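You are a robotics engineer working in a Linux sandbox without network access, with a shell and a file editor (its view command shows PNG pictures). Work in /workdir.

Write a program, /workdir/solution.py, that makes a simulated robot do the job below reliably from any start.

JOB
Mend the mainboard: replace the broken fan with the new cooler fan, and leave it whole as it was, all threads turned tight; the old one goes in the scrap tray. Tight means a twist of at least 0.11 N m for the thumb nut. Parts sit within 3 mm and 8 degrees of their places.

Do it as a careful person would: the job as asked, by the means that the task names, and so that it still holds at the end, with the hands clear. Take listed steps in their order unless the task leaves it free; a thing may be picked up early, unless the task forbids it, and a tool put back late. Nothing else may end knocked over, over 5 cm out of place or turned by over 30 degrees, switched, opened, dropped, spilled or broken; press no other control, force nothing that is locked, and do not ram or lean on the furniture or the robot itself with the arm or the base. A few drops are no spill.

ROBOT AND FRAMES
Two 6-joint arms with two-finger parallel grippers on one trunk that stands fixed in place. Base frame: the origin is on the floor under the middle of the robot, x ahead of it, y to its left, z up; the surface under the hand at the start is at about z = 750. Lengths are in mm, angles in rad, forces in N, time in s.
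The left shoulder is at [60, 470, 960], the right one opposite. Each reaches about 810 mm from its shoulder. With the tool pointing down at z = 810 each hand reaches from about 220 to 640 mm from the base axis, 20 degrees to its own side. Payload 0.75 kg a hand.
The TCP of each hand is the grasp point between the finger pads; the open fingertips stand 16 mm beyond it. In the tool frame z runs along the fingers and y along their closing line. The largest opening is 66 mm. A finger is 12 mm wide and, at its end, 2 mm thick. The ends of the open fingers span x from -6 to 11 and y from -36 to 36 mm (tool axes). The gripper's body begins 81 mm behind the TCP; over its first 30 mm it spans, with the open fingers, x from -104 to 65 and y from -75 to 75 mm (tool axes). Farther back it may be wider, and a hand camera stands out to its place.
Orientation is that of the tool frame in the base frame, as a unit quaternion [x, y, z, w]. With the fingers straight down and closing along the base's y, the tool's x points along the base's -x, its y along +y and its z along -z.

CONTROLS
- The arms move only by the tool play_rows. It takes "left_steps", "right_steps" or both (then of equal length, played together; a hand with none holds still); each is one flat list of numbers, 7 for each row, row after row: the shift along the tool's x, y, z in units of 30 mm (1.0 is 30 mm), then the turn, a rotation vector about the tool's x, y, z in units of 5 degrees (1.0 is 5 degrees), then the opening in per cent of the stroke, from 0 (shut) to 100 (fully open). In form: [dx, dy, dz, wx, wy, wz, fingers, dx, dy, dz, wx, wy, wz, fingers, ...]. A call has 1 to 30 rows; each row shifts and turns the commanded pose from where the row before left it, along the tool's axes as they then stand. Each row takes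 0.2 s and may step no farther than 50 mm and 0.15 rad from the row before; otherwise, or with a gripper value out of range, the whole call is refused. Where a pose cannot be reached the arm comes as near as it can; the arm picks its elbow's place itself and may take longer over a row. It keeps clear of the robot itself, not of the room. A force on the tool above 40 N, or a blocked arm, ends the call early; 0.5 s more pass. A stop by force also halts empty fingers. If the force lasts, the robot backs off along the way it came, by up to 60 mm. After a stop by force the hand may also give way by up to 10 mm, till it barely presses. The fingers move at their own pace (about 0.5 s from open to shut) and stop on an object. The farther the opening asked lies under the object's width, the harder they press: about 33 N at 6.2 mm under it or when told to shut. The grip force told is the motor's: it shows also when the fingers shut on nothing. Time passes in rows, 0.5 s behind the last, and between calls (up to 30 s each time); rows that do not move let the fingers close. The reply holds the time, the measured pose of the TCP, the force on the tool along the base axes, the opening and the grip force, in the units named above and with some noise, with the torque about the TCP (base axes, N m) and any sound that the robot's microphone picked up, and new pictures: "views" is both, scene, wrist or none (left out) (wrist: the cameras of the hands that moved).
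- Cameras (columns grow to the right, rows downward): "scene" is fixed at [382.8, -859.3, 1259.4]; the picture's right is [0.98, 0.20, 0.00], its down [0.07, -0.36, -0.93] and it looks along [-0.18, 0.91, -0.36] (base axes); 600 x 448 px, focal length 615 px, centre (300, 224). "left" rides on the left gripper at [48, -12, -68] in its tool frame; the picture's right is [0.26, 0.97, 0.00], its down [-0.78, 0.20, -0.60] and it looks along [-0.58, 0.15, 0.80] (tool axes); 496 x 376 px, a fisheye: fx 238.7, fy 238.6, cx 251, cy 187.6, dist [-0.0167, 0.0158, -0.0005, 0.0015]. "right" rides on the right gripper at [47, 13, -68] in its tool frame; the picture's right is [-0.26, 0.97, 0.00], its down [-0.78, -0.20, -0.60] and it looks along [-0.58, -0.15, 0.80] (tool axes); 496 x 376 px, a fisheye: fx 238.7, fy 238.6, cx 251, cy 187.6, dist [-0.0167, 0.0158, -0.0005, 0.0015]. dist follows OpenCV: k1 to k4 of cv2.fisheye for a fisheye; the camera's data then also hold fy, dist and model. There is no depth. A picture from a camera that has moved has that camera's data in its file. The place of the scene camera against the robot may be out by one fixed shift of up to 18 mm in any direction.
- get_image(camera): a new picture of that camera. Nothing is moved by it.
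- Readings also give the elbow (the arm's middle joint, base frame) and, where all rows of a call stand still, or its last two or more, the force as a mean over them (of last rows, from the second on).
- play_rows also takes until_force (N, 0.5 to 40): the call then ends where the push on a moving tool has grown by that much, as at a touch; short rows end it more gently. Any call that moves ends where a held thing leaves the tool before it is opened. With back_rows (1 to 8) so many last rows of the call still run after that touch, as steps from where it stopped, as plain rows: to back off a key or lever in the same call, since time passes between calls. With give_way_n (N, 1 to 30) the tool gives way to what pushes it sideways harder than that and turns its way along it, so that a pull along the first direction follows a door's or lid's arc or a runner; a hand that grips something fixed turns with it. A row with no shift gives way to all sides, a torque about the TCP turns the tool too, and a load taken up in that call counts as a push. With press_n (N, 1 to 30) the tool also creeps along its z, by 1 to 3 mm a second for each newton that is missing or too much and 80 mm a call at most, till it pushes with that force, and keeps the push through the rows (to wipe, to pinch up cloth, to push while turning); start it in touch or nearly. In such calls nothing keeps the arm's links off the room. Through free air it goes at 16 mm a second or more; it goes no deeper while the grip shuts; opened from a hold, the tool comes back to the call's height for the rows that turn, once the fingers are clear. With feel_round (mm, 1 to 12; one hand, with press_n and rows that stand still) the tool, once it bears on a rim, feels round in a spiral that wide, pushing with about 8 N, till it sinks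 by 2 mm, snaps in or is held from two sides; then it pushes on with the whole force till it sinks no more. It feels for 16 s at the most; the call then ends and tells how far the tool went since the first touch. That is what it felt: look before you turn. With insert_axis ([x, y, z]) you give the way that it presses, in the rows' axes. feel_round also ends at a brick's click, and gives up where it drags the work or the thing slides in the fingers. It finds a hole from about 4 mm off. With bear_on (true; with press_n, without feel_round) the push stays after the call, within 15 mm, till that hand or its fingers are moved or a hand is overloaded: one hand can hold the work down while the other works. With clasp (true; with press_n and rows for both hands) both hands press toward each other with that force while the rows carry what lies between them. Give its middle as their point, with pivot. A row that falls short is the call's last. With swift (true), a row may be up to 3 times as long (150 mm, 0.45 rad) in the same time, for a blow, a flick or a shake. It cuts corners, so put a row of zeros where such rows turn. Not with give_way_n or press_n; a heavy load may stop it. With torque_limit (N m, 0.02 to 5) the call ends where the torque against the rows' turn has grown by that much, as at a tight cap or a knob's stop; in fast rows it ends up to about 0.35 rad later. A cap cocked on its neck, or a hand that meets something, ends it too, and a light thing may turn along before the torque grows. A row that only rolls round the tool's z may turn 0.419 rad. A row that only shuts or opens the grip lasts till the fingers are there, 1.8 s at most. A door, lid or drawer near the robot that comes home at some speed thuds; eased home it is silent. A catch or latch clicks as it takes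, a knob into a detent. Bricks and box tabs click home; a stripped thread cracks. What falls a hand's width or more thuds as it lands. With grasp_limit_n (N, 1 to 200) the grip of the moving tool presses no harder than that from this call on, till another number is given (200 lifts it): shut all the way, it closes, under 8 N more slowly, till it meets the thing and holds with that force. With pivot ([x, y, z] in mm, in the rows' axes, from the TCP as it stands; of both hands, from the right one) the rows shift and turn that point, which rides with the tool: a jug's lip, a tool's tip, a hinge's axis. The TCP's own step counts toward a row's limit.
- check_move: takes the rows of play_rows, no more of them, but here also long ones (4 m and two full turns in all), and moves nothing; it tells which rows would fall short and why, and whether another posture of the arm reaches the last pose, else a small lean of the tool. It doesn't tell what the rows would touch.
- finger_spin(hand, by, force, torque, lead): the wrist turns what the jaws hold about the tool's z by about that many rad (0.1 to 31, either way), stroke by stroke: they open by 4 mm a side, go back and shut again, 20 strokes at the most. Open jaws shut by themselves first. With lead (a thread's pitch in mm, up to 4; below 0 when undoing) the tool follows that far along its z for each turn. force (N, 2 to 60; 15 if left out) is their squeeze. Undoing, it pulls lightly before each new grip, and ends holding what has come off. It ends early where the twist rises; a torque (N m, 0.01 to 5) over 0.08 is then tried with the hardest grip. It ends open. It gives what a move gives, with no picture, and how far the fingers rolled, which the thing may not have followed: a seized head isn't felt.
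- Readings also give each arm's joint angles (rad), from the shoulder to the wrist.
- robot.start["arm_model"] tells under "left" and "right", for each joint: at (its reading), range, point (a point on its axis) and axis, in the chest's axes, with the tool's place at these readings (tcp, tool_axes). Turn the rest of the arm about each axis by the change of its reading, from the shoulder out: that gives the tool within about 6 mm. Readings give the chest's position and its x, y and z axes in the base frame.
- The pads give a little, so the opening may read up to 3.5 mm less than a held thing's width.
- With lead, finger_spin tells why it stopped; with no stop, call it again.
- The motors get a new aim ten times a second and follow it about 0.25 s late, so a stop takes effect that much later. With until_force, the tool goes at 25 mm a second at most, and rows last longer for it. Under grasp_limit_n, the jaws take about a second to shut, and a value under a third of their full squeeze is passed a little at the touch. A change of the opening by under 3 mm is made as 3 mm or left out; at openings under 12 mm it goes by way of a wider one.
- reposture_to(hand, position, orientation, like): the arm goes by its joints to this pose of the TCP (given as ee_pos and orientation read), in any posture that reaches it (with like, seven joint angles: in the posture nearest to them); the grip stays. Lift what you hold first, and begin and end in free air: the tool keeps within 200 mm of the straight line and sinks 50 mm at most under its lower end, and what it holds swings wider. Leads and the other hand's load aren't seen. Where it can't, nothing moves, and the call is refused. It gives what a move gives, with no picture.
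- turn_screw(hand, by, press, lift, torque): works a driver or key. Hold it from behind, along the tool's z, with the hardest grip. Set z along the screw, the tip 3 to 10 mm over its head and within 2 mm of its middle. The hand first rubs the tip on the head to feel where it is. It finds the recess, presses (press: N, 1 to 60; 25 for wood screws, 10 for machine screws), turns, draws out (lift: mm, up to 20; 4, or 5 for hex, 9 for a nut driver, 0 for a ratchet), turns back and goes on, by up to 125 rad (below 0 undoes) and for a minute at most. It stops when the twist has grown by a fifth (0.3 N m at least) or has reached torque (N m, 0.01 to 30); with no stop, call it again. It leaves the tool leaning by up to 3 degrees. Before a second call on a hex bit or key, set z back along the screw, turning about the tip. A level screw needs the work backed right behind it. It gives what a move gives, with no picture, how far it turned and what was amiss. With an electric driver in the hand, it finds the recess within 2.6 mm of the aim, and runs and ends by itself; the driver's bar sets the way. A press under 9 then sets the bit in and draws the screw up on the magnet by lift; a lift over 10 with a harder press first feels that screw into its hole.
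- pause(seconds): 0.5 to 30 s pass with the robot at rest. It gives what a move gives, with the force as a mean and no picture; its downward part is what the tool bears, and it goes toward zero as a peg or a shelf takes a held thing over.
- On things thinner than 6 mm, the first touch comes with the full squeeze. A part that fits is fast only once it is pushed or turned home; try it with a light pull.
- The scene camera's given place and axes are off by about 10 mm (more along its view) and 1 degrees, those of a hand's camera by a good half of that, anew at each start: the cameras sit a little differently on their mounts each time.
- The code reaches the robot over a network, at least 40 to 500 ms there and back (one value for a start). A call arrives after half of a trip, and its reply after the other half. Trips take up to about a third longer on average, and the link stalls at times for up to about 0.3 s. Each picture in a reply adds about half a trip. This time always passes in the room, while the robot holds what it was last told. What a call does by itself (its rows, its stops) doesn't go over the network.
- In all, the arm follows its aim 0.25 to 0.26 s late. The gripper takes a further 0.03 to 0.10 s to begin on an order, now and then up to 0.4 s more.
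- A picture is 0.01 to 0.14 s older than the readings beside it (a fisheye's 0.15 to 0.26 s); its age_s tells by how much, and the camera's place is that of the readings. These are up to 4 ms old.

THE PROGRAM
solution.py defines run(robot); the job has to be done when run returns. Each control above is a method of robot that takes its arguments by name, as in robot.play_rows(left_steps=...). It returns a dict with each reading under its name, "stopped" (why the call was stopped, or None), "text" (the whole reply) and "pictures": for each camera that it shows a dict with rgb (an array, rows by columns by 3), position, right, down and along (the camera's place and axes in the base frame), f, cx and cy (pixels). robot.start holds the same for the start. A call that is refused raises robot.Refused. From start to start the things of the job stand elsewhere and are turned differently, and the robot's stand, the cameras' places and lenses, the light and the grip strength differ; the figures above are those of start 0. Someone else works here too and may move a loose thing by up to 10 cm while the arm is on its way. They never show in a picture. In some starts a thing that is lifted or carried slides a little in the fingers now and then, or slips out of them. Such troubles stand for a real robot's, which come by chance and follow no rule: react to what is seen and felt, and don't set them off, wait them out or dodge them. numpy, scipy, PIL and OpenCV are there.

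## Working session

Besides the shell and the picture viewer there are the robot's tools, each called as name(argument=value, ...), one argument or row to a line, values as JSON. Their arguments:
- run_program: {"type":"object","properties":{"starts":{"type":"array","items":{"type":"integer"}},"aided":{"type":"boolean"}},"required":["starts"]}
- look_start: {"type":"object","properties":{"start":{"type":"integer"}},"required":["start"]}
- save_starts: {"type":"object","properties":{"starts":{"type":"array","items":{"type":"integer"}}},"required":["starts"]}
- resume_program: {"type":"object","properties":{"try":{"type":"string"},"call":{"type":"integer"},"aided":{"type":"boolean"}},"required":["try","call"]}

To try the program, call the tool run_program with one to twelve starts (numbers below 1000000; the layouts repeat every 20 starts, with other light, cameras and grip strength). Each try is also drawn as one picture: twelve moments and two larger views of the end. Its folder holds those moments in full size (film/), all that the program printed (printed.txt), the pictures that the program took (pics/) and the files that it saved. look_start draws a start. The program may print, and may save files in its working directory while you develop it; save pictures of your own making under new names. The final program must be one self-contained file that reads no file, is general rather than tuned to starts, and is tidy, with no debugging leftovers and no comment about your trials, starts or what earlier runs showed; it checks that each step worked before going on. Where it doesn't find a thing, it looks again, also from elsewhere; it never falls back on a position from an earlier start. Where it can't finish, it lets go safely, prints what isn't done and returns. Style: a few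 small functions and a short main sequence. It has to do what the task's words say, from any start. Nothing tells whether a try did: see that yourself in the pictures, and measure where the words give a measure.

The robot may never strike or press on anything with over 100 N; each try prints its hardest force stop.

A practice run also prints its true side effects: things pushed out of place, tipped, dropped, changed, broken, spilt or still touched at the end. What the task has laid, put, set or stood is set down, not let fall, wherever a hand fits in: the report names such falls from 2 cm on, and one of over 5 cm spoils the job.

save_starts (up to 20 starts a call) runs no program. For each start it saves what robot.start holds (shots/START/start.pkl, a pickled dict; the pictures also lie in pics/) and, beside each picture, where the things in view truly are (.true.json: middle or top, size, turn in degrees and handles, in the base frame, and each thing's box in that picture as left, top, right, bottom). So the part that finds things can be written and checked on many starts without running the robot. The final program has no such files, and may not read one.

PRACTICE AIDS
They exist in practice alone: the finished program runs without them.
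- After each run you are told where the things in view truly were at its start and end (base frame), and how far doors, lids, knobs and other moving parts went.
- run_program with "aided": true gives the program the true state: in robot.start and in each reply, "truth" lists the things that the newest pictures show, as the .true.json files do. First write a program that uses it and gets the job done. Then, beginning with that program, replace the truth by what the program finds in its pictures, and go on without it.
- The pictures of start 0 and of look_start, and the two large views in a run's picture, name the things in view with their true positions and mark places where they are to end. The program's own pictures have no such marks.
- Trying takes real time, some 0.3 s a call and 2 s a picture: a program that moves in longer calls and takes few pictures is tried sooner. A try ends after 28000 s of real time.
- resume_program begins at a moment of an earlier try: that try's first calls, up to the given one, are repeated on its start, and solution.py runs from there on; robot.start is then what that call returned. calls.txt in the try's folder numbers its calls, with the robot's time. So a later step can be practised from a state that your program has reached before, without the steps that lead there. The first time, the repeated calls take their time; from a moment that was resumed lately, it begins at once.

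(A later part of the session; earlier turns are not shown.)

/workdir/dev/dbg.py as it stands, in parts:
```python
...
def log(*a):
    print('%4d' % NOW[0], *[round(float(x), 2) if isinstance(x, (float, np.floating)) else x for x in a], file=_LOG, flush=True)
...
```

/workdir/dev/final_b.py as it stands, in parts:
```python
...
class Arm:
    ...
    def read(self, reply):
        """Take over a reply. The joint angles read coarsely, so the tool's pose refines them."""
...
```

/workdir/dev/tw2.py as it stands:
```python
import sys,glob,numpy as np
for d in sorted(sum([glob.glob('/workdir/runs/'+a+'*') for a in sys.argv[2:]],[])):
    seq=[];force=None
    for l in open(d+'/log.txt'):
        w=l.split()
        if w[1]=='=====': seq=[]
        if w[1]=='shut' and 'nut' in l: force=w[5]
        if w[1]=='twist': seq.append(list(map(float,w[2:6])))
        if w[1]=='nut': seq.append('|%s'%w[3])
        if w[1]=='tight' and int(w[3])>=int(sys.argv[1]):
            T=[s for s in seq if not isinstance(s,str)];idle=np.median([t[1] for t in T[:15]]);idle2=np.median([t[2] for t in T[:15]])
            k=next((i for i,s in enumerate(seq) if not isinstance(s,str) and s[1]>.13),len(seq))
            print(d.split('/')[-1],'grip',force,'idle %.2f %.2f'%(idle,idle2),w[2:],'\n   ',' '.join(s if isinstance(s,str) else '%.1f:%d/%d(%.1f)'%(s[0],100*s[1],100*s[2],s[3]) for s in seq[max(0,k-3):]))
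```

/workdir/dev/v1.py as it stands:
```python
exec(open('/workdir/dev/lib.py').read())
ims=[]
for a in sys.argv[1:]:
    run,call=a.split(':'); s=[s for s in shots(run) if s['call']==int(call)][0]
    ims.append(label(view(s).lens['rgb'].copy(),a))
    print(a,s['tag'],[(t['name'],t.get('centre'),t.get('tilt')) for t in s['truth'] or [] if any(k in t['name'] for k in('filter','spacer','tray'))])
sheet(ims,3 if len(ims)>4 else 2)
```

run_program(
  starts=[66,49,62,67,68,69,70,71,72,73,74,75],
  aided=true,
)

```text
start 66: the program ran to its end; ended at 1761 s after 1091 calls; force stops 0; side effects: none; picture: runs/051_start66/film.png
truly, at the start (base frame, mm): mainboard middle [381.0, -109.0, 805.0], turned -76.0 degrees; cooler fan middle [427.0, 89.0, 757.0], turned -80.0 degrees; air duct middle [381.0, -109.0, 820.0], turned -76.0 degrees; dust filter middle [381.0, -109.0, 831.0], turned -76.0 degrees; fan grille middle [381.0, -109.0, 840.0], turned -76.0 degrees; brass spacer middle [357.0, -94.0, 849.0], turned -76.0 degrees; brass spacer middle [405.0, -124.0, 849.0], turned -76.0 degrees; thumb nut middle [357.0, -94.0, 860.0], turned -76.0 degrees; thumb nut middle [405.0, -124.0, 860.0], turned -76.0 degrees; broken fan middle [381.0, -109.0, 805.0], turned -76.0 degrees; scrap top [432.0, 186.0, 754.0], turned 82.0 degrees; scrap tray middle [432.0, 186.0, 765.0], turned 82.0 degrees; hard drive middle [592.0, -85.0, 760.0], turned -89.0 degrees; patch lead middle [603.0, 109.0, 753.0]; hard drive middle [593.0, -216.0, 760.0], turned -91.0 degrees
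truly, at the end (base frame, mm): mainboard middle [380.0, -110.0, 805.0], turned -76.0 degrees; cooler fan middle [380.0, -110.0, 805.0], turned -76.0 degrees; air duct middle [381.0, -110.0, 820.0], turned -76.0 degrees; dust filter middle [380.0, -110.0, 831.0], turned -76.0 degrees; fan grille middle [380.0, -110.0, 840.0], turned -76.0 degrees; brass spacer middle [356.0, -95.0, 849.0], turned -77.0 degrees; brass spacer middle [404.0, -125.0, 849.0], turned -76.0 degrees; thumb nut middle [356.0, -95.0, 860.0], turned 153.0 degrees; thumb nut middle [404.0, -124.0, 860.0], turned 175.0 degrees; broken fan middle [432.0, 183.0, 761.0], turned -76.0 degrees; cross screwdriver middle [535.0, -505.0, 765.0], turned -86.0 degrees; scrap tray middle [432.0, 186.0, 765.0], turned 82.0 degrees; usb stick middle [600.0, -520.0, 754.0], turned -80.0 degrees; hard drive middle [592.0, -345.0, 760.0], turned -89.0 degrees; dock test button middle [659.0, -480.0, 777.0], slid to -0.0 (shut 0.0, open 2.0); dock erase button middle [659.0, -525.0, 777.0], slid to -0.0 (shut 0.0, open 2.0)
truly, parts that move: dock erase button slides from 0 (shut) to 2 (open) mm: -0 at the start, -0 to -0 on the way, -0 at the end; dock clone button slides from 0 (shut) to 2 (open) mm: -0 at the start, -0 to -0 on the way, -0 at the end; label print button slides from 0 (shut) to 2 (open) mm: -0 at the start, -0 to -0 on the way, -0 at the end; dock test button slides from 0 (shut) to 2 (open) mm: -0 at the start, -0 to -0 on the way, -0 at the end
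Mishap: the dust filter is not where it was.
The fan is replaced and both thumb nuts are tight.

start 49: the program ran to its end; ended at 1960 s after 1049 calls; force stops 0; side effects: none; picture: runs/051_start49/film.png
truly, at the start (base frame, mm): mainboard middle [385.0, -126.0, 805.0], turned -96.0 degrees; cooler fan middle [420.0, 58.0, 757.0], turned -85.0 degrees; air duct middle [385.0, -126.0, 820.0], turned -96.0 degrees; dust filter middle [385.0, -126.0, 831.0], turned -96.0 degrees; fan grille middle [385.0, -126.0, 840.0], turned -96.0 degrees; brass spacer middle [367.0, -104.0, 849.0], turned -96.0 degrees; brass spacer middle [403.0, -148.0, 849.0], turned -96.0 degrees; thumb nut middle [367.0, -104.0, 860.0], turned -96.0 degrees; thumb nut middle [403.0, -148.0, 860.0], turned -96.0 degrees; broken fan middle [385.0, -126.0, 805.0], turned -96.0 degrees; scrap top [390.0, 235.0, 754.0], turned -92.0 degrees; scrap tray middle [390.0, 235.0, 765.0], turned -92.0 degrees; patch lead middle [603.0, 109.0, 753.0]; hard drive middle [592.0, -85.0, 760.0], turned -89.0 degrees; case screw middle [572.0, 273.0, 768.0], turned 10.0 degrees; steel parts dish middle [590.0, 285.0, 771.0], turned -90.0 degrees
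truly, at the end (base frame, mm): mainboard middle [383.0, -126.0, 805.0], turned -96.0 degrees; cooler fan middle [383.0, -127.0, 805.0], turned -96.0 degrees; air duct middle [383.0, -126.0, 820.0], turned -96.0 degrees; dust filter middle [383.0, -126.0, 831.0], turned -96.0 degrees; fan grille middle [383.0, -126.0, 840.0], turned -96.0 degrees; brass spacer middle [365.0, -104.0, 849.0], turned -96.0 degrees; brass spacer middle [400.0, -149.0, 849.0], turned -96.0 degrees; thumb nut middle [365.0, -104.0, 860.0], turned 145.0 degrees; thumb nut middle [401.0, -149.0, 860.0], turned -140.0 degrees; broken fan middle [395.0, 230.0, 761.0], turned -93.0 degrees; scrap top [390.0, 239.0, 754.0], turned -92.0 degrees; scrap tray middle [390.0, 239.0, 765.0], turned -92.0 degrees; cross screwdriver middle [535.0, -505.0, 765.0], turned -86.0 degrees; usb stick middle [600.0, -520.0, 754.0], turned -80.0 degrees; dock test button middle [659.0, -480.0, 777.0], slid to -0.0 (shut 0.0, open 2.0); dock erase button middle [659.0, -525.0, 777.0], slid to -0.0 (shut 0.0, open 2.0)
truly, parts that move: dock test button slides from 0 (shut) to 2 (open) mm: -0 at the start, -0 to -0 on the way, -0 at the end; dock clone button slides from 0 (shut) to 2 (open) mm: -0 at the start, -0 to -0 on the way, -0 at the end; label print button slides from 0 (shut) to 2 (open) mm: -0 at the start, -0 to -0 on the way, -0 at the end; dock erase button slides from 0 (shut) to 2 (open) mm: -0 at the start, -0 to -0 on the way, -0 at the end
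Mishap: the broken fan is not where it was.
The fan is replaced and both thumb nuts are tight.

start 62: the program ran to its end; ended at 1814 s after 1142 calls; force stops 0; side effects: none; picture: runs/051_start62/film.png
truly, at the start (base frame, mm): mainboard middle [394.0, -153.0, 805.0], turned -89.0 degrees; cooler fan middle [399.0, 84.0, 757.0], turned -80.0 degrees; air duct middle [394.0, -153.0, 820.0], turned -89.0 degrees; dust filter middle [394.0, -153.0, 831.0], turned -89.0 degrees; fan grille middle [394.0, -153.0, 840.0], turned -89.0 degrees; brass spacer middle [373.0, -134.0, 849.0], turned -89.0 degrees; brass spacer middle [414.0, -173.0, 849.0], turned -89.0 degrees; thumb nut middle [373.0, -134.0, 860.0], turned -89.0 degrees; thumb nut middle [414.0, -173.0, 860.0], turned -89.0 degrees; broken fan middle [394.0, -153.0, 805.0], turned -89.0 degrees; hard drive middle [593.0, -216.0, 760.0], turned -91.0 degrees; hard drive middle [592.0, -345.0, 760.0], turned -89.0 degrees; scrap tray middle [403.0, 200.0, 765.0], turned -158.0 degrees; cross screwdriver middle [535.0, -505.0, 765.0], turned -86.0 degrees; hard drive middle [592.0, -85.0, 760.0], turned -89.0 degrees; dock clone button middle [659.0, -435.0, 777.0], slid to -0.0 (shut 0.0, open 2.0)
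truly, at the end (base frame, mm): mainboard middle [392.0, -153.0, 805.0], turned -89.0 degrees; cooler fan middle [392.0, -154.0, 805.0], turned -89.0 degrees; air duct middle [392.0, -154.0, 820.0], turned -89.0 degrees; dust filter middle [392.0, -153.0, 831.0], turned -89.0 degrees; fan grille middle [392.0, -154.0, 840.0], turned -89.0 degrees; brass spacer middle [371.0, -134.0, 849.0], turned -90.0 degrees; brass spacer middle [412.0, -173.0, 849.0], turned -90.0 degrees; thumb nut middle [372.0, -134.0, 860.0], turned 131.0 degrees; thumb nut middle [412.0, -173.0, 860.0], turned -177.0 degrees; broken fan middle [402.0, 198.0, 761.0], turned -89.0 degrees; cross screwdriver middle [535.0, -505.0, 765.0], turned -86.0 degrees; scrap tray middle [403.0, 200.0, 765.0], turned -158.0 degrees; usb stick middle [600.0, -520.0, 754.0], turned -80.0 degrees; hard drive middle [592.0, -345.0, 760.0], turned -89.0 degrees; memory module middle [540.0, -720.0, 752.0], turned 2.0 degrees; dock test button middle [659.0, -480.0, 777.0], slid to -0.0 (shut 0.0, open 2.0)
truly, parts that move: dock clone button slides from 0 (shut) to 2 (open) mm: -0 at the start, -0 to -0 on the way, -0 at the end; dock test button slides from 0 (shut) to 2 (open) mm: -0 at the start, -0 to -0 on the way, -0 at the end; dock erase button slides from 0 (shut) to 2 (open) mm: -0 at the start, -0 to -0 on the way, -0 at the end; label print button slides from 0 (shut) to 2 (open) mm: -0 at the start, -0 to -0 on the way, -0 at the end
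Mishap: the spacer does not sit well in the fingers.
The fan is replaced and both thumb nuts are tight.

start 67: the program ran to its end; ended at 1788 s after 960 calls; force stops 0; side effects: none; picture: runs/051_start67/film.png
truly, at the start (base frame, mm): mainboard middle [325.0, -176.0, 805.0], turned -83.0 degrees; cooler fan middle [367.0, 8.0, 757.0], turned -79.0 degrees; air duct middle [325.0, -176.0, 820.0], turned -83.0 degrees; dust filter middle [325.0, -176.0, 831.0], turned -83.0 degrees; fan grille middle [325.0, -176.0, 840.0], turned -83.0 degrees; brass spacer middle [303.0, -158.0, 849.0], turned -83.0 degrees; brass spacer middle [348.0, -193.0, 849.0], turned -83.0 degrees; thumb nut middle [303.0, -158.0, 860.0], turned -83.0 degrees; thumb nut middle [348.0, -193.0, 860.0], turned -83.0 degrees; broken fan middle [325.0, -176.0, 805.0], turned -83.0 degrees; scrap top [340.0, 135.0, 754.0], turned -92.0 degrees; scrap tray middle [340.0, 135.0, 765.0], turned -92.0 degrees; hard drive middle [542.0, -445.0, 760.0], turned -89.0 degrees; hard drive middle [543.0, -316.0, 760.0], turned -91.0 degrees; patch lead middle [552.0, 9.0, 753.0]; cross screwdriver middle [485.0, -605.0, 765.0], turned -86.0 degrees
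truly, at the end (base frame, mm): mainboard middle [322.0, -179.0, 805.0], turned -82.0 degrees; cooler fan middle [322.0, -179.0, 805.0], turned -82.0 degrees; air duct middle [323.0, -178.0, 820.0], turned -82.0 degrees; dust filter middle [323.0, -179.0, 831.0], turned -82.0 degrees; fan grille middle [323.0, -179.0, 840.0], turned -82.0 degrees; brass spacer middle [299.0, -162.0, 849.0], turned -88.0 degrees; brass spacer middle [345.0, -196.0, 849.0], turned -82.0 degrees; thumb nut middle [300.0, -162.0, 860.0], turned 133.0 degrees; thumb nut middle [345.0, -196.0, 860.0], turned -160.0 degrees; broken fan middle [346.0, 130.0, 761.0], turned -83.0 degrees; scrap top [340.0, 135.0, 754.0], turned -92.0 degrees; cross screwdriver middle [485.0, -605.0, 765.0], turned -86.0 degrees; scrap tray middle [340.0, 135.0, 765.0], turned -92.0 degrees; hard drive middle [542.0, -445.0, 760.0], turned -89.0 degrees; usb stick middle [550.0, -620.0, 754.0], turned -80.0 degrees; dock clone button middle [609.0, -535.0, 777.0], slid to -0.0 (shut 0.0, open 2.0)
truly, parts that move: dock clone button slides from 0 (shut) to 2 (open) mm: -0 at the start, -0 to -0 on the way, -0 at the end; dock test button slides from 0 (shut) to 2 (open) mm: -0 at the start, -0 to -0 on the way, -0 at the end; label print button slides from 0 (shut) to 2 (open) mm: -0 at the start, -0 to -0 on the way, -0 at the end
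The fan is replaced and both thumb nuts are tight.

start 68: the program ran to its end; ended at 1809 s after 1020 calls; force stops 0; side effects: none; picture: runs/051_start68/film.png
truly, at the start (base frame, mm): mainboard middle [322.0, -256.0, 805.0], turned -107.0 degrees; cooler fan middle [370.0, 5.0, 757.0], turned -82.0 degrees; air duct middle [322.0, -256.0, 820.0], turned -107.0 degrees; dust filter middle [322.0, -256.0, 831.0], turned -107.0 degrees; fan grille middle [322.0, -256.0, 840.0], turned -107.0 degrees; brass spacer middle [308.0, -231.0, 849.0], turned -107.0 degrees; brass spacer middle [335.0, -281.0, 849.0], turned -107.0 degrees; thumb nut middle [308.0, -231.0, 860.0], turned -107.0 degrees; thumb nut middle [335.0, -281.0, 860.0], turned -107.0 degrees; broken fan middle [322.0, -256.0, 805.0], turned -107.0 degrees; scrap top [352.0, 93.0, 754.0], turned -167.0 degrees; hard drive middle [543.0, -316.0, 760.0], turned -91.0 degrees; hard drive middle [542.0, -445.0, 760.0], turned -89.0 degrees; cross screwdriver middle [485.0, -605.0, 765.0], turned -86.0 degrees; hard drive middle [542.0, -185.0, 760.0], turned -88.0 degrees; dock clone button middle [609.0, -535.0, 777.0], slid to -0.0 (shut 0.0, open 2.0)
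truly, at the end (base frame, mm): mainboard middle [320.0, -257.0, 805.0], turned -106.0 degrees; cooler fan middle [320.0, -258.0, 805.0], turned -106.0 degrees; air duct middle [320.0, -258.0, 820.0], turned -107.0 degrees; dust filter middle [320.0, -258.0, 831.0], turned -107.0 degrees; fan grille middle [320.0, -258.0, 840.0], turned -107.0 degrees; brass spacer middle [306.0, -233.0, 849.0], turned -107.0 degrees; brass spacer middle [333.0, -282.0, 849.0], turned -92.0 degrees; thumb nut middle [306.0, -232.0, 860.0], turned 131.0 degrees; thumb nut middle [333.0, -282.0, 860.0], turned 101.0 degrees; broken fan middle [355.0, 100.0, 761.0], turned -107.0 degrees; scrap top [354.0, 99.0, 754.0], turned -167.0 degrees; cross screwdriver middle [485.0, -605.0, 765.0], turned -86.0 degrees; hard drive middle [542.0, -445.0, 760.0], turned -89.0 degrees; scrap tray middle [354.0, 99.0, 765.0], turned -167.0 degrees; usb stick middle [550.0, -620.0, 754.0], turned -80.0 degrees; dock clone button middle [609.0, -535.0, 777.0], slid to -0.0 (shut 0.0, open 2.0)
truly, parts that move: dock clone button slides from 0 (shut) to 2 (open) mm: -0 at the start, -0 to -0 on the way, -0 at the end; label print button slides from 0 (shut) to 2 (open) mm: -0 at the start, -0 to -0 on the way, -0 at the end; dock erase button slides from 0 (shut) to 2 (open) mm: -0 at the start, -0 to -0 on the way, -0 at the end; dock test button slides from 0 (shut) to 2 (open) mm: -0 at the start, -0 to -0 on the way, -0 at the end
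Mishap: the dust filter is not where it was.
The fan is replaced and both thumb nuts are tight.

start 69: the program ran to its end; ended at 1754 s after 1088 calls; force stops 0; side effects: none; picture: runs/051_start69/film.png
truly, at the start (base frame, mm): mainboard middle [385.0, -126.0, 805.0], turned -96.0 degrees; cooler fan middle [420.0, 58.0, 757.0], turned -85.0 degrees; air duct middle [385.0, -126.0, 820.0], turned -96.0 degrees; dust filter middle [385.0, -126.0, 831.0], turned -96.0 degrees; fan grille middle [385.0, -126.0, 840.0], turned -96.0 degrees; brass spacer middle [367.0, -104.0, 849.0], turned -96.0 degrees; brass spacer middle [403.0, -148.0, 849.0], turned -96.0 degrees; thumb nut middle [367.0, -104.0, 860.0], turned -96.0 degrees; thumb nut middle [403.0, -148.0, 860.0], turned -96.0 degrees; broken fan middle [385.0, -126.0, 805.0], turned -96.0 degrees; scrap top [390.0, 235.0, 754.0], turned -92.0 degrees; scrap tray middle [390.0, 235.0, 765.0], turned -92.0 degrees; hard drive middle [593.0, -216.0, 760.0], turned -91.0 degrees; patch lead middle [603.0, 109.0, 753.0]; hard drive middle [592.0, -345.0, 760.0], turned -89.0 degrees; hard drive middle [592.0, -85.0, 760.0], turned -89.0 degrees
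truly, at the end (base frame, mm): mainboard middle [384.0, -127.0, 805.0], turned -96.0 degrees; cooler fan middle [384.0, -127.0, 805.0], turned -96.0 degrees; air duct middle [384.0, -127.0, 820.0], turned -96.0 degrees; dust filter middle [384.0, -127.0, 831.0], turned -96.0 degrees; fan grille middle [384.0, -127.0, 840.0], turned -96.0 degrees; brass spacer middle [402.0, -149.0, 849.0], turned -85.0 degrees; thumb nut middle [402.0, -149.0, 860.0], turned 103.0 degrees; broken fan middle [395.0, 233.0, 761.0], turned -103.0 degrees; scrap top [393.0, 239.0, 754.0], turned -92.0 degrees; scrap tray middle [393.0, 239.0, 765.0], turned -92.0 degrees; cross screwdriver middle [535.0, -505.0, 765.0], turned -86.0 degrees; usb stick middle [600.0, -520.0, 754.0], turned -80.0 degrees; hard drive middle [592.0, -345.0, 760.0], turned -89.0 degrees; memory module middle [540.0, -720.0, 752.0], turned 2.0 degrees; dock test button middle [659.0, -480.0, 777.0], slid to -0.0 (shut 0.0, open 2.0); dock erase button middle [659.0, -525.0, 777.0], slid to -0.0 (shut 0.0, open 2.0)
truly, parts that move: dock test button slides from 0 (shut) to 2 (open) mm: -0 at the start, -0 to -0 on the way, -0 at the end; dock clone button slides from 0 (shut) to 2 (open) mm: -0 at the start, -0 to -0 on the way, -0 at the end; label print button slides from 0 (shut) to 2 (open) mm: -0 at the start, -0 to -0 on the way, -0 at the end; dock erase button slides from 0 (shut) to 2 (open) mm: -0 at the start, -0 to -0 on the way, -0 at the end
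Mishap: the broken fan is not where it was.
The fan is replaced and both thumb nuts are tight.

start 70: the program ran to its end; ended at 1673 s after 1011 calls; force stops 0; side effects: none; picture: runs/051_start70/film.png
truly, at the start (base frame, mm): mainboard middle [450.0, -266.0, 805.0], turned -88.0 degrees; cooler fan middle [504.0, -41.0, 757.0], turned -83.0 degrees; air duct middle [450.0, -266.0, 820.0], turned -88.0 degrees; dust filter middle [450.0, -266.0, 831.0], turned -88.0 degrees; fan grille middle [450.0, -266.0, 840.0], turned -88.0 degrees; brass spacer middle [430.0, -247.0, 849.0], turned -88.0 degrees; brass spacer middle [471.0, -285.0, 849.0], turned -88.0 degrees; thumb nut middle [430.0, -247.0, 860.0], turned -88.0 degrees; thumb nut middle [471.0, -285.0, 860.0], turned -88.0 degrees; broken fan middle [450.0, -266.0, 805.0], turned -88.0 degrees; scrap top [440.0, 135.0, 754.0], turned -92.0 degrees; scrap tray middle [440.0, 135.0, 765.0], turned -92.0 degrees; patch lead middle [652.0, 9.0, 753.0]
truly, at the end (base frame, mm): mainboard middle [449.0, -266.0, 805.0], turned -88.0 degrees; cooler fan middle [449.0, -266.0, 805.0], turned -88.0 degrees; air duct middle [449.0, -266.0, 820.0], turned -88.0 degrees; dust filter middle [449.0, -266.0, 831.0], turned -88.0 degrees; fan grille middle [449.0, -267.0, 840.0], turned -88.0 degrees; brass spacer middle [428.0, -247.0, 849.0], turned -88.0 degrees; brass spacer middle [469.0, -286.0, 849.0], turned -88.0 degrees; thumb nut middle [428.0, -247.0, 860.0], turned 150.0 degrees; thumb nut middle [470.0, -285.0, 860.0], turned -176.0 degrees; broken fan middle [441.0, 130.0, 761.0], turned -88.0 degrees; scrap top [440.0, 135.0, 754.0], turned -92.0 degrees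; scrap tray middle [440.0, 135.0, 765.0], turned -92.0 degrees; cross screwdriver middle [585.0, -605.0, 765.0], turned -86.0 degrees; hard drive middle [642.0, -445.0, 760.0], turned -89.0 degrees; usb stick middle [650.0, -620.0, 754.0], turned -80.0 degrees; hard drive middle [643.0, -316.0, 760.0], turned -91.0 degrees
truly, parts that move: dock clone button slides from 0 (shut) to 2 (open) mm: -0 at the start, -0 to -0 on the way, -0 at the end; label print button slides from 0 (shut) to 2 (open) mm: -0 at the start, -0 to -0 on the way, -0 at the end; dock erase button slides from 0 (shut) to 2 (open) mm: -0 at the start, -0 to -0 on the way, -0 at the end; dock test button slides from 0 (shut) to 2 (open) mm: -0 at the start, -0 to -0 on the way, -0 at the end
The fan is replaced and both thumb nuts are tight.

start 71: the program ran to its end; ended at 1749 s after 1114 calls; force stops 0; side effects: none; picture: runs/051_start71/film.png
truly, at the start (base frame, mm): mainboard middle [328.0, -119.0, 805.0], turned -81.0 degrees; cooler fan middle [363.0, 71.0, 757.0], turned -81.0 degrees; air duct middle [328.0, -119.0, 820.0], turned -81.0 degrees; dust filter middle [328.0, -119.0, 831.0], turned -81.0 degrees; fan grille middle [328.0, -119.0, 840.0], turned -81.0 degrees; brass spacer middle [305.0, -103.0, 849.0], turned -81.0 degrees; brass spacer middle [351.0, -136.0, 849.0], turned -81.0 degrees; thumb nut middle [305.0, -103.0, 860.0], turned -81.0 degrees; thumb nut middle [351.0, -136.0, 860.0], turned -81.0 degrees; broken fan middle [328.0, -119.0, 805.0], turned -81.0 degrees; scrap top [340.0, 185.0, 754.0], turned -92.0 degrees; scrap tray middle [340.0, 185.0, 765.0], turned -92.0 degrees; patch lead middle [552.0, 59.0,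 753.0]; case screw middle [522.0, 223.0, 768.0], turned 10.0 degrees; hard drive middle [543.0, -266.0, 760.0], turned -91.0 degrees; hard drive middle [542.0, -395.0, 760.0], turned -89.0 degrees
truly, at the end (base frame, mm): mainboard middle [326.0, -122.0, 805.0], turned -80.0 degrees; cooler fan middle [325.0, -122.0, 805.0], turned -80.0 degrees; air duct middle [326.0, -122.0, 820.0], turned -80.0 degrees; dust filter middle [326.0, -122.0, 831.0], turned -80.0 degrees; fan grille middle [325.0, -122.0, 840.0], turned -80.0 degrees; brass spacer middle [302.0, -106.0, 849.0], turned -74.0 degrees; brass spacer middle [349.0, -138.0, 849.0], turned -73.0 degrees; thumb nut middle [349.0, -138.0, 860.0], turned -175.0 degrees; broken fan middle [344.0, 181.0, 761.0], turned -80.0 degrees; scrap top [340.0, 185.0, 754.0], turned -92.0 degrees; cross screwdriver middle [485.0, -555.0, 765.0], turned -86.0 degrees; scrap tray middle [340.0, 185.0, 765.0], turned -92.0 degrees; hard drive middle [542.0, -395.0, 760.0], turned -89.0 degrees; usb stick middle [550.0, -570.0, 754.0], turned -80.0 degrees; dock clone button middle [609.0, -485.0, 777.0], slid to -0.0 (shut 0.0, open 2.0); dock test button middle [609.0, -530.0, 777.0], slid to -0.0 (shut 0.0, open 2.0)
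truly, parts that move: dock clone button slides from 0 (shut) to 2 (open) mm: -0 at the start, -0 to -0 on the way, -0 at the end; dock test button slides from 0 (shut) to 2 (open) mm: -0 at the start, -0 to -0 on the way, -0 at the end; label print button slides from 0 (shut) to 2 (open) mm: -0 at the start, -0 to -0 on the way, -0 at the end; dock erase button slides from 0 (shut) to 2 (open) mm: -0 at the start, -0 to -0 on the way, -0 at the end
The fan is replaced and both thumb nuts are tight.

start 72: the program ran to its end; ended at 1496 s after 989 calls; force stops 0; side effects: none; picture: runs/051_start72/film.png
truly, at the start (base frame, mm): mainboard middle [381.0, -184.0, 805.0], turned -89.0 degrees; cooler fan middle [404.0, 54.0, 757.0], turned -79.0 degrees; air duct middle [381.0, -184.0, 820.0], turned -89.0 degrees; dust filter middle [381.0, -184.0, 831.0], turned -89.0 degrees; fan grille middle [381.0, -184.0, 840.0], turned -89.0 degrees; brass spacer middle [361.0, -164.0, 849.0], turned -89.0 degrees; brass spacer middle [402.0, -203.0, 849.0], turned -89.0 degrees; thumb nut middle [361.0, -164.0, 860.0], turned -89.0 degrees; thumb nut middle [402.0, -203.0, 860.0], turned -89.0 degrees; broken fan middle [381.0, -184.0, 805.0], turned -89.0 degrees; scrap top [390.0, 185.0, 754.0], turned -92.0 degrees; scrap tray middle [390.0, 185.0, 765.0], turned -92.0 degrees; hard drive middle [592.0, -395.0, 760.0], turned -89.0 degrees; hard drive middle [593.0, -266.0, 760.0], turned -91.0 degrees; patch lead middle [602.0, 59.0, 753.0]; hard drive middle [592.0, -135.0, 760.0], turned -88.0 degrees
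truly, at the end (base frame, mm): mainboard middle [379.0, -185.0, 805.0], turned -88.0 degrees; cooler fan middle [379.0, -185.0, 805.0], turned -88.0 degrees; air duct middle [379.0, -185.0, 820.0], turned -88.0 degrees; dust filter middle [379.0, -186.0, 831.0], turned -88.0 degrees; fan grille middle [379.0, -185.0, 840.0], turned -88.0 degrees; brass spacer middle [359.0, -166.0, 849.0], turned -89.0 degrees; brass spacer middle [399.0, -205.0, 849.0], turned -88.0 degrees; thumb nut middle [359.0, -166.0, 860.0], turned 124.0 degrees; thumb nut middle [400.0, -205.0, 860.0], turned 158.0 degrees; broken fan middle [395.0, 183.0, 761.0], turned -90.0 degrees; scrap top [390.0, 185.0, 754.0], turned -92.0 degrees; cross screwdriver middle [535.0, -555.0, 765.0], turned -86.0 degrees; scrap tray middle [390.0, 185.0, 765.0], turned -92.0 degrees; hard drive middle [592.0, -395.0, 760.0], turned -89.0 degrees; usb stick middle [600.0, -570.0, 754.0], turned -80.0 degrees; dock clone button middle [659.0, -485.0, 777.0], slid to -0.0 (shut 0.0, open 2.0)
truly, parts that move: dock clone button slides from 0 (shut) to 2 (open) mm: -0 at the start, -0 to -0 on the way, -0 at the end; dock test button slides from 0 (shut) to 2 (open) mm: -0 at the start, -0 to -0 on the way, -0 at the end; dock erase button slides from 0 (shut) to 2 (open) mm: -0 at the start, -0 to -0 on the way, -0 at the end; label print button slides from 0 (shut) to 2 (open) mm: -0 at the start, -0 to -0 on the way, -0 at the end
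Mishap: the cooler fan is not where it was.
The fan is replaced and both thumb nuts are tight.

start 73: the program ran to its end; ended at 1859 s after 1192 calls; force stops 0; side effects: none; picture: runs/051_start73/film.png
truly, at the start (base frame, mm): mainboard middle [374.0, -131.0, 805.0], turned -89.0 degrees; cooler fan middle [415.0, 64.0, 757.0], turned -78.0 degrees; air duct middle [374.0, -131.0, 820.0], turned -89.0 degrees; dust filter middle [374.0, -131.0, 831.0], turned -89.0 degrees; fan grille middle [374.0, -131.0, 840.0], turned -89.0 degrees; brass spacer middle [354.0, -111.0, 849.0], turned -89.0 degrees; brass spacer middle [394.0, -151.0, 849.0], turned -89.0 degrees; thumb nut middle [354.0, -111.0, 860.0], turned -89.0 degrees; thumb nut middle [394.0, -151.0, 860.0], turned -89.0 degrees; broken fan middle [374.0, -131.0, 805.0], turned -89.0 degrees; scrap top [390.0, 235.0, 754.0], turned -92.0 degrees; scrap tray middle [390.0, 235.0, 765.0], turned -92.0 degrees; hard drive middle [592.0, -345.0, 760.0], turned -89.0 degrees; hard drive middle [593.0, -216.0, 760.0], turned -91.0 degrees; cross screwdriver middle [535.0, -505.0, 765.0], turned -86.0 degrees; dock clone button middle [659.0, -435.0, 777.0], slid to -0.0 (shut 0.0, open 2.0)
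truly, at the end (base frame, mm): mainboard middle [373.0, -132.0, 805.0], turned -90.0 degrees; cooler fan middle [373.0, -132.0, 805.0], turned -90.0 degrees; air duct middle [373.0, -132.0, 820.0], turned -90.0 degrees; dust filter middle [373.0, -132.0, 831.0], turned -90.0 degrees; fan grille middle [373.0, -132.0, 840.0], turned -90.0 degrees; brass spacer middle [353.0, -113.0, 849.0], turned -90.0 degrees; brass spacer middle [393.0, -152.0, 849.0], turned -79.0 degrees; thumb nut middle [353.0, -112.0, 860.0], turned 177.0 degrees; thumb nut middle [393.0, -152.0, 860.0], turned -172.0 degrees; broken fan middle [391.0, 229.0, 761.0], turned -90.0 degrees; scrap tray middle [390.0, 235.0, 765.0], turned -92.0 degrees; cross screwdriver middle [535.0, -505.0, 765.0], turned -86.0 degrees; usb stick middle [600.0, -520.0, 754.0], turned -80.0 degrees; hard drive middle [592.0, -345.0, 760.0], turned -89.0 degrees; dock test button middle [659.0, -480.0, 777.0], slid to -0.0 (shut 0.0, open 2.0); dock erase button middle [659.0, -525.0, 777.0], slid to -0.0 (shut 0.0, open 2.0)
truly, parts that move: dock clone button slides from 0 (shut) to 2 (open) mm: -0 at the start, -0 to -0 on the way, -0 at the end; dock test button slides from 0 (shut) to 2 (open) mm: -0 at the start, -0 to -0 on the way, -0 at the end; dock erase button slides from 0 (shut) to 2 (open) mm: -0 at the start, -0 to -0 on the way, -0 at the end; label print button slides from 0 (shut) to 2 (open) mm: -0 at the start, -0 to -0 on the way, -0 at the end
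Mishap: the cooler fan does not sit well in the fingers.
The fan is replaced and both thumb nuts are tight.

start 74: the program ran to its end; ended at 1611 s after 1049 calls; force stops 0; side effects: none; picture: runs/051_start74/film.png
truly, at the start (base frame, mm): mainboard middle [331.0, -149.0, 805.0], turned -103.0 degrees; cooler fan middle [370.0, 155.0, 757.0], turned -82.0 degrees; air duct middle [331.0, -149.0, 820.0], turned -103.0 degrees; dust filter middle [331.0, -149.0, 831.0], turned -103.0 degrees; fan grille middle [331.0, -149.0, 840.0], turned -103.0 degrees; brass spacer middle [316.0, -125.0, 849.0], turned -103.0 degrees; brass spacer middle [346.0, -173.0, 849.0], turned -103.0 degrees; thumb nut middle [316.0, -125.0, 860.0], turned -103.0 degrees; thumb nut middle [346.0, -173.0, 860.0], turned -103.0 degrees; broken fan middle [331.0, -149.0, 805.0], turned -103.0 degrees; scrap top [345.0, 249.0, 754.0], turned -172.0 degrees; hard drive middle [542.0, -35.0, 760.0], turned -88.0 degrees; scrap tray middle [345.0, 249.0, 765.0], turned -172.0 degrees; patch lead middle [552.0, 159.0, 753.0]; hard drive middle [543.0, -166.0, 760.0], turned -91.0 degrees; right patch plug middle [618.0, 60.0, 757.0], turned -90.0 degrees
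truly, at the end (base frame, mm): mainboard middle [329.0, -151.0, 805.0], turned -103.0 degrees; cooler fan middle [330.0, -151.0, 805.0], turned -103.0 degrees; air duct middle [329.0, -151.0, 820.0], turned -103.0 degrees; dust filter middle [330.0, -151.0, 831.0], turned -103.0 degrees; fan grille middle [329.0, -151.0, 840.0], turned -103.0 degrees; brass spacer middle [314.0, -127.0, 849.0], turned -104.0 degrees; brass spacer middle [343.0, -175.0, 849.0], turned -103.0 degrees; thumb nut middle [314.0, -127.0, 860.0], turned 136.0 degrees; thumb nut middle [344.0, -175.0, 860.0], turned 94.0 degrees; broken fan middle [345.0, 250.0, 761.0], turned -104.0 degrees; scrap top [345.0, 249.0, 754.0], turned -172.0 degrees; scrap tray middle [345.0, 249.0, 765.0], turned -172.0 degrees; cross screwdriver middle [485.0, -455.0, 765.0], turned -86.0 degrees; usb stick middle [550.0, -470.0, 754.0], turned -80.0 degrees; memory module middle [490.0, -669.0, 752.0], turned 2.0 degrees; dock erase button middle [609.0, -475.0, 777.0], slid to -0.0 (shut 0.0, open 2.0)
truly, parts that move: dock clone button slides from 0 (shut) to 2 (open) mm: -0 at the start, -0 to -0 on the way, -0 at the end; dock test button slides from 0 (shut) to 2 (open) mm: -0 at the start, -0 to -0 on the way, -0 at the end; dock erase button slides from 0 (shut) to 2 (open) mm: -0 at the start, -0 to -0 on the way, -0 at the end; label print button slides from 0 (shut) to 2 (open) mm: -0 at the start, -0 to -0 on the way, -0 at the end
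The fan is replaced and both thumb nuts are tight.

start 75: the program ran to its end; ended at 1465 s after 965 calls; force stops 0; side effects: none; picture: runs/051_start75/film.png
truly, at the start (base frame, mm): mainboard middle [297.0, -286.0, 805.0], turned -87.0 degrees; cooler fan middle [372.0, -90.0, 757.0], turned -89.0 degrees; air duct middle [297.0, -286.0, 820.0], turned -87.0 degrees; dust filter middle [297.0, -286.0, 831.0], turned -87.0 degrees; fan grille middle [297.0, -286.0, 840.0], turned -87.0 degrees; brass spacer middle [276.0, -267.0, 849.0], turned -87.0 degrees; brass spacer middle [319.0, -305.0, 849.0], turned -87.0 degrees; thumb nut middle [276.0, -267.0, 860.0], turned -87.0 degrees; thumb nut middle [319.0, -305.0, 860.0], turned -87.0 degrees; broken fan middle [297.0, -286.0, 805.0], turned -87.0 degrees; scrap top [314.0, 104.0, 754.0], turned -2.0 degrees; scrap tray middle [314.0, 104.0, 765.0], turned -2.0 degrees; patch lead middle [502.0, 9.0, 753.0]; hard drive middle [492.0, -185.0, 760.0], turned -88.0 degrees; steel parts dish middle [490.0, 185.0, 771.0], turned -90.0 degrees; left patch plug middle [568.0, 10.0, 757.0], turned -90.0 degrees
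truly, at the end (base frame, mm): mainboard middle [295.0, -287.0, 805.0], turned -87.0 degrees; cooler fan middle [295.0, -286.0, 805.0], turned -87.0 degrees; air duct middle [295.0, -287.0, 820.0], turned -87.0 degrees; dust filter middle [295.0, -287.0, 831.0], turned -87.0 degrees; fan grille middle [295.0, -287.0, 840.0], turned -87.0 degrees; brass spacer middle [274.0, -268.0, 849.0], turned -87.0 degrees; brass spacer middle [316.0, -306.0, 849.0], turned -87.0 degrees; thumb nut middle [274.0, -268.0, 860.0], turned 167.0 degrees; thumb nut middle [316.0, -306.0, 860.0], turned -174.0 degrees; broken fan middle [313.0, 105.0, 761.0], turned -86.0 degrees; scrap top [313.0, 110.0, 754.0], turned -2.0 degrees; cross screwdriver middle [435.0, -605.0, 765.0], turned -86.0 degrees; hard drive middle [492.0, -445.0, 760.0], turned -89.0 degrees; scrap tray middle [313.0, 110.0, 765.0], turned -2.0 degrees; usb stick middle [500.0, -620.0, 754.0], turned -80.0 degrees; dock clone button middle [559.0, -535.0, 777.0], slid to -0.0 (shut 0.0, open 2.0)
truly, parts that move: dock clone button slides from 0 (shut) to 2 (open) mm: -0 at the start, -0 to -0 on the way, -0 at the end; dock test button slides from 0 (shut) to 2 (open) mm: -0 at the start, -0 to -0 on the way, -0 at the end; dock erase button slides from 0 (shut) to 2 (open) mm: -0 at the start, -0 to -0 on the way, -0 at the end; label print button slides from 0 (shut) to 2 (open) mm: -0 at the start, -0 to -0 on the way, -0 at the end
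The fan is replaced and both thumb nuts are tight.
```

```bash
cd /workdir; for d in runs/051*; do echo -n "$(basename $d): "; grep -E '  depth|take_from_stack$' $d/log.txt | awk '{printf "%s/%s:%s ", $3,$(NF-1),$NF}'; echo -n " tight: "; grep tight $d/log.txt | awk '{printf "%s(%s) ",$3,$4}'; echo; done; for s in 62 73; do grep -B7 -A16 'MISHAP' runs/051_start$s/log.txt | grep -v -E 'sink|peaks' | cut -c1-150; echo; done
```

```text
051_start49: grille/0:1.59 dust/0:0.39 dust/1:1.94 air/0:1.43 broken/0:1.4  tight: 0.24(1) 0.2(0) 
051_start62: grille/0:1.98 dust/0:2.9 dust/1:1.59 air/0:1.7 broken/0:0.33 broken/1:1.96  tight: 0.23(1) 0.21(1) 
051_start66: grille/0:2.23 grille/1:2.64 dust/0:1.95 air/0:3.13 air/1:0.51 air/2:1.0 broken/0:1.95  tight: 0.2(0) 0.18(0) 
051_start67: grille/0:1.31 dust/0:2.26 dust/1:0.91 air/0:0.89 broken/0:1.54  tight: 0.19(0) 0.2(0) 
051_start68: grille/0:1.79 dust/0:0.99 air/0:1.57 broken/0:1.42  tight: 0.18(3) 0.2(0) 
051_start69: grille/0:2.21 grille/1:1.21 dust/0:1.24 air/0:1.69 broken/0:1.66  tight: 0.2(0) 0.21(0) 
051_start70: grille/0:2.15 dust/0:0.24 dust/1:1.43 air/0:2.21 air/1:1.58 broken/0:1.45  tight: 0.22(0) 0.18(1) 
051_start71: grille/0:1.87 dust/0:2.32 dust/1:1.01 air/0:1.47 broken/0:1.34  tight: 0.21(1) 0.22(2) 
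051_start72: grille/0:2.06 dust/0:1.37 air/0:1.45 broken/0:1.41  tight: 0.19(0) 0.19(0) 
051_start73: grille/0:0.91 dust/0:0.97 air/0:0.71 broken/0:2.14  tight: 0.23(1) 0.19(0) 
051_start74: grille/0:2.28 grille/1:0.83 dust/0:1.0 air/0:1.57 broken/0:1.26  tight: 0.18(5) 0.19(0) 
051_start75: grille/0:1.44 dust/0:1.48 air/0:1.07 broken/0:1.94  tight: 0.2(1) 0.22(0) 
 456   board 0.9 0 [ 0.04  0.81  0.43  0.15  0.04 -0.03]
 456   fit spacer 0.7 11 [-0.04 -0.09  0.56  0.18  0.14  0.01]
 456 seat spacer [-0.04 -0.09  0.56  0.18  0.14  0.01]
 466   settled 7 [-0.37 -0.19 -0.67] [-1.1 -1.2 -4.4]
 467 shut spacer 11.7 32.8 [ 3.13  0.21 16.53] [2.6, 1.7, 1.6] call 226
 470 look see_load_and_board<take_from_stack 228
 470   fit spacer 0.5 14 None
 470 MISHAP the spacer does not sit well in the fingers call 228
 479 look set_down<empty_hands 233
 479   fit spacer 0.66 14 [ 0.06 -0.09 -0.13  0.    0.42  0.01]
 481   settled 0 [-0.19 -0.19  0.18] [1.6 0.4 2.4]
 490 down spacer [ 0.63  0.38 -0.4   0.    0.   -0.27] [1.6, 1.0, 13.5]
 494 look set_down<empty_hands 245
 494   fit spacer 0.74 0 [ 0.09 -0.63 -0.6  -0.1  -0.34  0.  ]
 494 seen spacer [ 353.67 -296.94  750.02    0.      0.      1.35] False

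 800   fit cooler fan 0.81 0 [ 0.8   2.5  -2.28  0.22  0.01  0.11]
 800 seen cooler fan [409.95  55.57 747.23   0.     0.    11.75] False
 815   settled 11 [ 2.58 -0.78  1.56] [-0.8 -4.2 11.9]
 816 shut cooler fan 48.8 33.1 [ 5.54  2.48 21.34] [-5.5, -7.1, 9.4] call 471
 819 look take_from_bench<shift 473
 819   fit cooler fan 0.5 14 None
 819 MISHAP the cooler fan does not sit well in the fingers call 473
 828 look set_down<empty_hands 477
 828   fit cooler fan 0.5 14 None
 838 look look_at<free_places 480
```

```bash
cd /workdir && awk '/===== put_on cooler/{p=1} /===== put_on air/{p=0} p' runs/051_start73/log.txt | grep -v -E 'sink|peaks|slide' | cut -c1-170 | head -60; python3 dev/tw2.py 3 051 | cut -c1-2500; python3 dev/v1.py 051_start73:473 051_start73:477 051_start62:228 051_start62:233 >/dev/null
```

```text
 779 ===== put_on cooler fan call 448
 790 look look_at<free_places 452
 790 shift cooler fan right [308.    16.   748.94   0.     0.     0.85] [  -0.     -6.15   19.2  -107.68  107.68   33.31]
 798 look take_from_bench<shift 455
 798   fit cooler fan 0.83 0 [ 0.06 -1.48  2.6   0.32 -0.21  1.11]
 798 seen cooler fan [411.67  56.96 749.51   0.     0.    11.64] False
 800 look take_from_bench<shift 457
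 800   fit cooler fan 0.81 0 [ 0.8   2.5  -2.28  0.22  0.01  0.11]
 800 seen cooler fan [409.95  55.57 747.23   0.     0.    11.75] False
 815   settled 11 [ 2.58 -0.78  1.56] [-0.8 -4.2 11.9]
 816 shut cooler fan 48.8 33.1 [ 5.54  2.48 21.34] [-5.5, -7.1, 9.4] call 471
 819 look take_from_bench<shift 473
 819   fit cooler fan 0.5 14 None
 819 MISHAP the cooler fan does not sit well in the fingers call 473
 828 look set_down<empty_hands 477
 828   fit cooler fan 0.5 14 None
 838 look look_at<free_places 480
 871 put away cooler fan [352.83  14.31 747.99   0.     0.    -0.59]
 885 look find_board<recover 511
 885   board 0.91 0 [-0.03  0.09 -0.98  0.18  0.   -0.3 ]
 885 ===== put_on cooler fan call 511
 896 look look_at<views_round 514
 896   fit cooler fan 0.74 0 [ 4.28 -1.49 -1.41 -3.51 -0.39 -1.65]
 896 seen cooler fan [357.1   12.78 748.94  -3.52  -0.38  -2.24] True
 913 look look_at<free_places 517
 926 look look_at<free_places 519
 945 look look_at<free_places 521
 962 look look_at<free_places 524
 962 shift cooler fan left [292.    48.   748.94   0.     0.     0.63] [  3.5   0.   17.2   0.  180.    0. ]
 968 look take_from_bench<shift 527
 968   fit cooler fan 0.78 0 [-0.67  1.5   0.2   3.11 -0.48  0.52]
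 968 seen cooler fan [356.49  14.32 749.04  -0.42  -0.9   -1.69] True
 973 look take_from_bench<shift 529
 973   fit cooler fan 0.83 0 [-0.61  0.59  0.72  0.59  0.49  0.03]
 973 seen cooler fan [355.88  14.93 749.75   0.17  -0.41  -1.66] True
 979   settled 2 [-0.36 -0.34  0.32] [-4.8  7.5  1.5]
 981 shut cooler fan 48.8 32.7 [ 3.17  0.35 17.52] [-1.1, 2.0, 0.7] call 533
 983 look take_from_bench<shift 535
 983   fit cooler fan 0.8 0 [ 0.94  0.12  0.57 -0.46 -0.09  0.41]
 990 look set_down<shift 539
 990   fit cooler fan 0.76 0 [ 0.02  0.03 -0.06  0.16 -0.01  0.04]
 992   settled 1 [0.55 1.44 0.08] [-0.1  0.5  2.8]
1000 down cooler fan [ 2.19 -0.24  1.27  0.    0.   -0.19] [0.9, -2.4, 8.7]
1004 look set_down<shift 551
1004   fit cooler fan 0.85 0 [-0.18 -0.12 -0.51 -0.03 -0.18  0.07]
1004 seen cooler fan [294.01  47.66 749.7    0.     0.     0.51] False
1021 look take_from_bench<put_on 557
1021   fit cooler fan 0.74 0 [ 0.5   0.32 -0.92  0.   -0.51  0.92]
1021 seen cooler fan [293.51  46.99 748.78   0.     0.     1.43] False
1024 look take_from_bench<put_on 559
1024   fit cooler fan 0.81 0 [-0.64 -0.25  0.79  0.16 -0.41  0.19]
1024 seen cooler fan [292.88  47.72 749.57   0.     0.     1.62] False
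1032   settled 6 [0.5  0.27 0.2 ] [ -7.7 -16.4   5.9]
1034 shut cooler fan 48.8 32.4 [ 3.97 -0.3  17.41] [-0.5, -2.1, 2.8] call 567
1036 look take_from_bench<put_on 569
1036   fit cooler fan 0.77 0 [-0.18 -0.17  0.55 -0.06 -0.37 -0.27]
1043 look see_load_and_board<put_on 572
1043   fit cooler fan 0.78 0 [-0.02 -0.08  0.18 -0.47 -0.05 -0.22]
1043   board 0.97 0 [-0.22  0.76  0.37  0.13 -0.06  0.13]
1046   settled 1 [0.63 0.09 1.  ] [0.3 0.7 2.8]
051_start68 grip 33.0 idle 0.02 -0.02 ['0.18', '3'] 
    1.3:5/2(16.7) 1.7:5/-1(16.4) 2.0:2/4(16.7) 2.4:20/14(16.7) 2.6:9/10(16.7) 2.7:15/13(16.7) 2.7:25/17(16.7) |0.59 -2.6:13/1(16.4) -2.5:19/12(16.4) -2.4:19/16(16.4) -2.3:22/16(16.7) -2.1:0/-1(16.4) -2.0:11/4(16.1) -1.6:13/2(14.3) |0.63 -2.6:10/2(16.7) -2.5:13/0(16.7) -2.4:18/16(16.4) -2.3:16/11(16.7) -2.1:20/9(16.7) -2.0:18/4(16.7) -1.9:10/5(16.4) -1.8:22/8(16.4) -1.7:26/16(16.7) -1.5:13/8(16.4) -1.4:20/11(16.1) -1.3:12/0(15.8) |0.58 -2.6:11/11(16.7) -2.5:15/4(16.7) -2.4:9/4(16.4) -2.3:28/24(16.4) -2.2:23/19(16.7) -2.0:18/5(16.4)
051_start74 grip 33.2 idle 0.01 0.00 ['0.18', '5'] 
    1.4:8/3(16.3) 1.8:4/-2(16.3) 2.2:8/5(16.3) 2.6:14/12(16.3) 2.7:19/15(16.3) 2.7:25/15(16.3) |0.89 -2.6:14/6(16.6) -2.5:16/19(16.3) -2.4:22/18(16.3) -2.3:27/19(16.3) -2.2:20/9(16.6) -2.0:16/8(16.3) -1.9:26/18(16.1) |0.87 -2.6:17/16(16.8) -2.5:7/6(16.8) -2.4:13/12(16.3) -2.3:22/18(16.3) -2.1:7/4(16.3) -2.0:10/5(16.1) |0.98 -2.6:17/14(16.8) -2.5:2/-5(16.3) -2.4:16/10(16.3) -2.3:19/13(16.3) -2.1:4/1(16.3) -2.0:7/2(16.1) |1.04 -2.4:20/11(16.6) -2.2:21/17(16.6) -2.1:17/15(16.6) -2.0:9/4(16.3) -1.9:9/9(16.1) |1.06 -2.6:27/21(16.8)
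```

View /workdir/v/z.png

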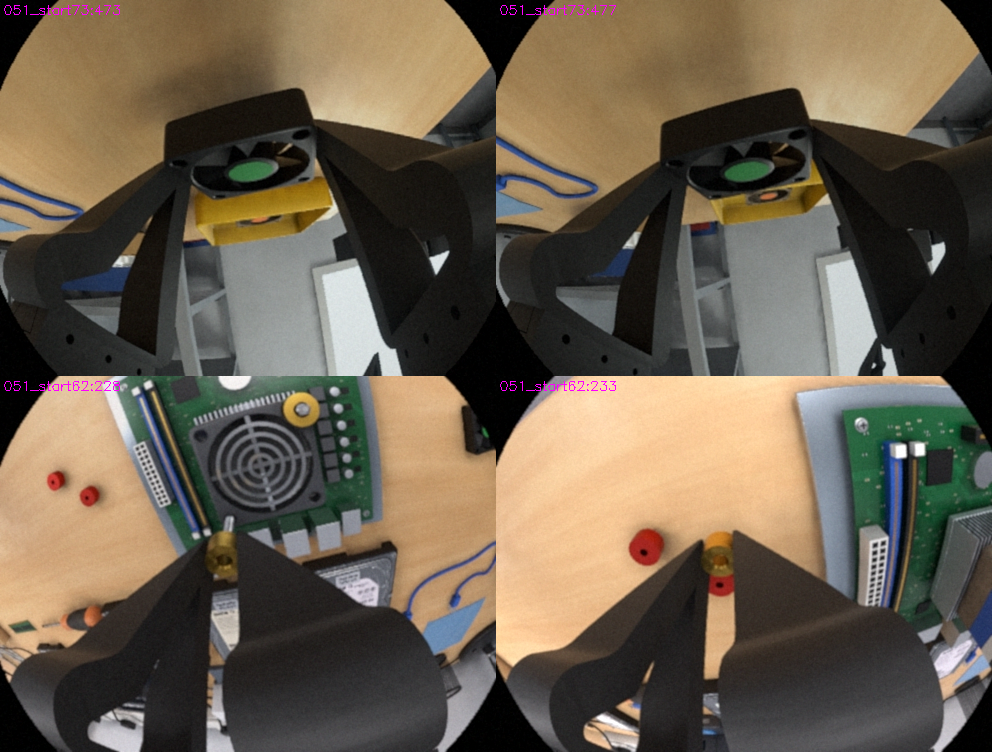

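```bash
cd /workdir && cat > dev/g2.py <<'EOF'
import sys,glob,re,numpy as np,collections
S=collections.defaultdict(list)
for d in sorted(sum([glob.glob('/workdir/runs/'+a+'*') for a in sys.argv[1:]],[])):
    try: L=open(d+'/log.txt').read().splitlines()
    except: continue
    for l in L:
        m=re.match(r'\s*\d+ look (\S+) (\d+)',l)
        if m: tag=m.group(1);call=m.group(2);k=0;continue
        m=re.match(r'\s*\d+   fit (.*?) (0\.\d+|1\.0) (\d+) (.*)',l)
        if m and k==0 and tag.startswith(('see_load','see_on')):
            k=1;S[m.group(1),tag[:8]].append((float(m.group(2)) if 'None' not in l else 0,d.split('/')[-1]+':'+call))
for k,v in sorted(S.items()):
    a=np.array([x[0] for x in v]);print(k,len(a),np.percentile(a,[0,1,5,25,50]).round(2),[x for x in sorted(v) if x[0]<.58][:8])
EOF
python3 dev/g2.py 038 040 041 050 051
```

```text
('air duct', 'see_load') 118 [0.79 0.8  0.81 0.84 0.87] []
('air duct', 'see_on_s') 51 [0.7  0.7  0.71 0.82 0.85] []
('broken fan', 'see_load') 39 [0.78 0.78 0.8  0.82 0.85] []
('broken fan', 'see_on_s') 12 [0.56 0.57 0.59 0.68 0.72] [(0.56, '051_start70:386')]
('cooler fan', 'see_load') 84 [0.67 0.67 0.68 0.73 0.77] []
('cooler fan', 'see_on_s') 39 [0.56 0.58 0.64 0.7  0.75] [(0.56, '051_start70:539')]
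('dust filter', 'see_load') 118 [0.8  0.82 0.85 0.87 0.89] []
('dust filter', 'see_on_s') 51 [0.7  0.71 0.74 0.82 0.86] []
('grille', 'see_load') 123 [0.64 0.66 0.7  0.77 0.81] []
('grille', 'see_on_s') 51 [0.65 0.66 0.68 0.72 0.74] []
('spacer', 'see_load') 239 [0.   0.55 0.61 0.68 0.71] [(0, '051_start62:228'), (0.51, '051_start62:771'), (0.55, '051_start62:774'), (0.55, '051_start62:842')]
('spacer', 'see_on_s') 102 [0.54 0.54 0.57 0.65 0.7 ] [(0.54, '038_start48:665'), (0.54, '051_start62:252'), (0.54, '051_start74:727'), (0.56, '051_start72:252'), (0.57, '051_start67:243'), (0.57, '051_start71:274')]
('thumb nut', 'see_load') 238 [0.65 0.7  0.75 0.82 0.85] []
('thumb nut', 'see_on_s') 1493 [0.67 0.71 0.75 0.82 0.86] []
```

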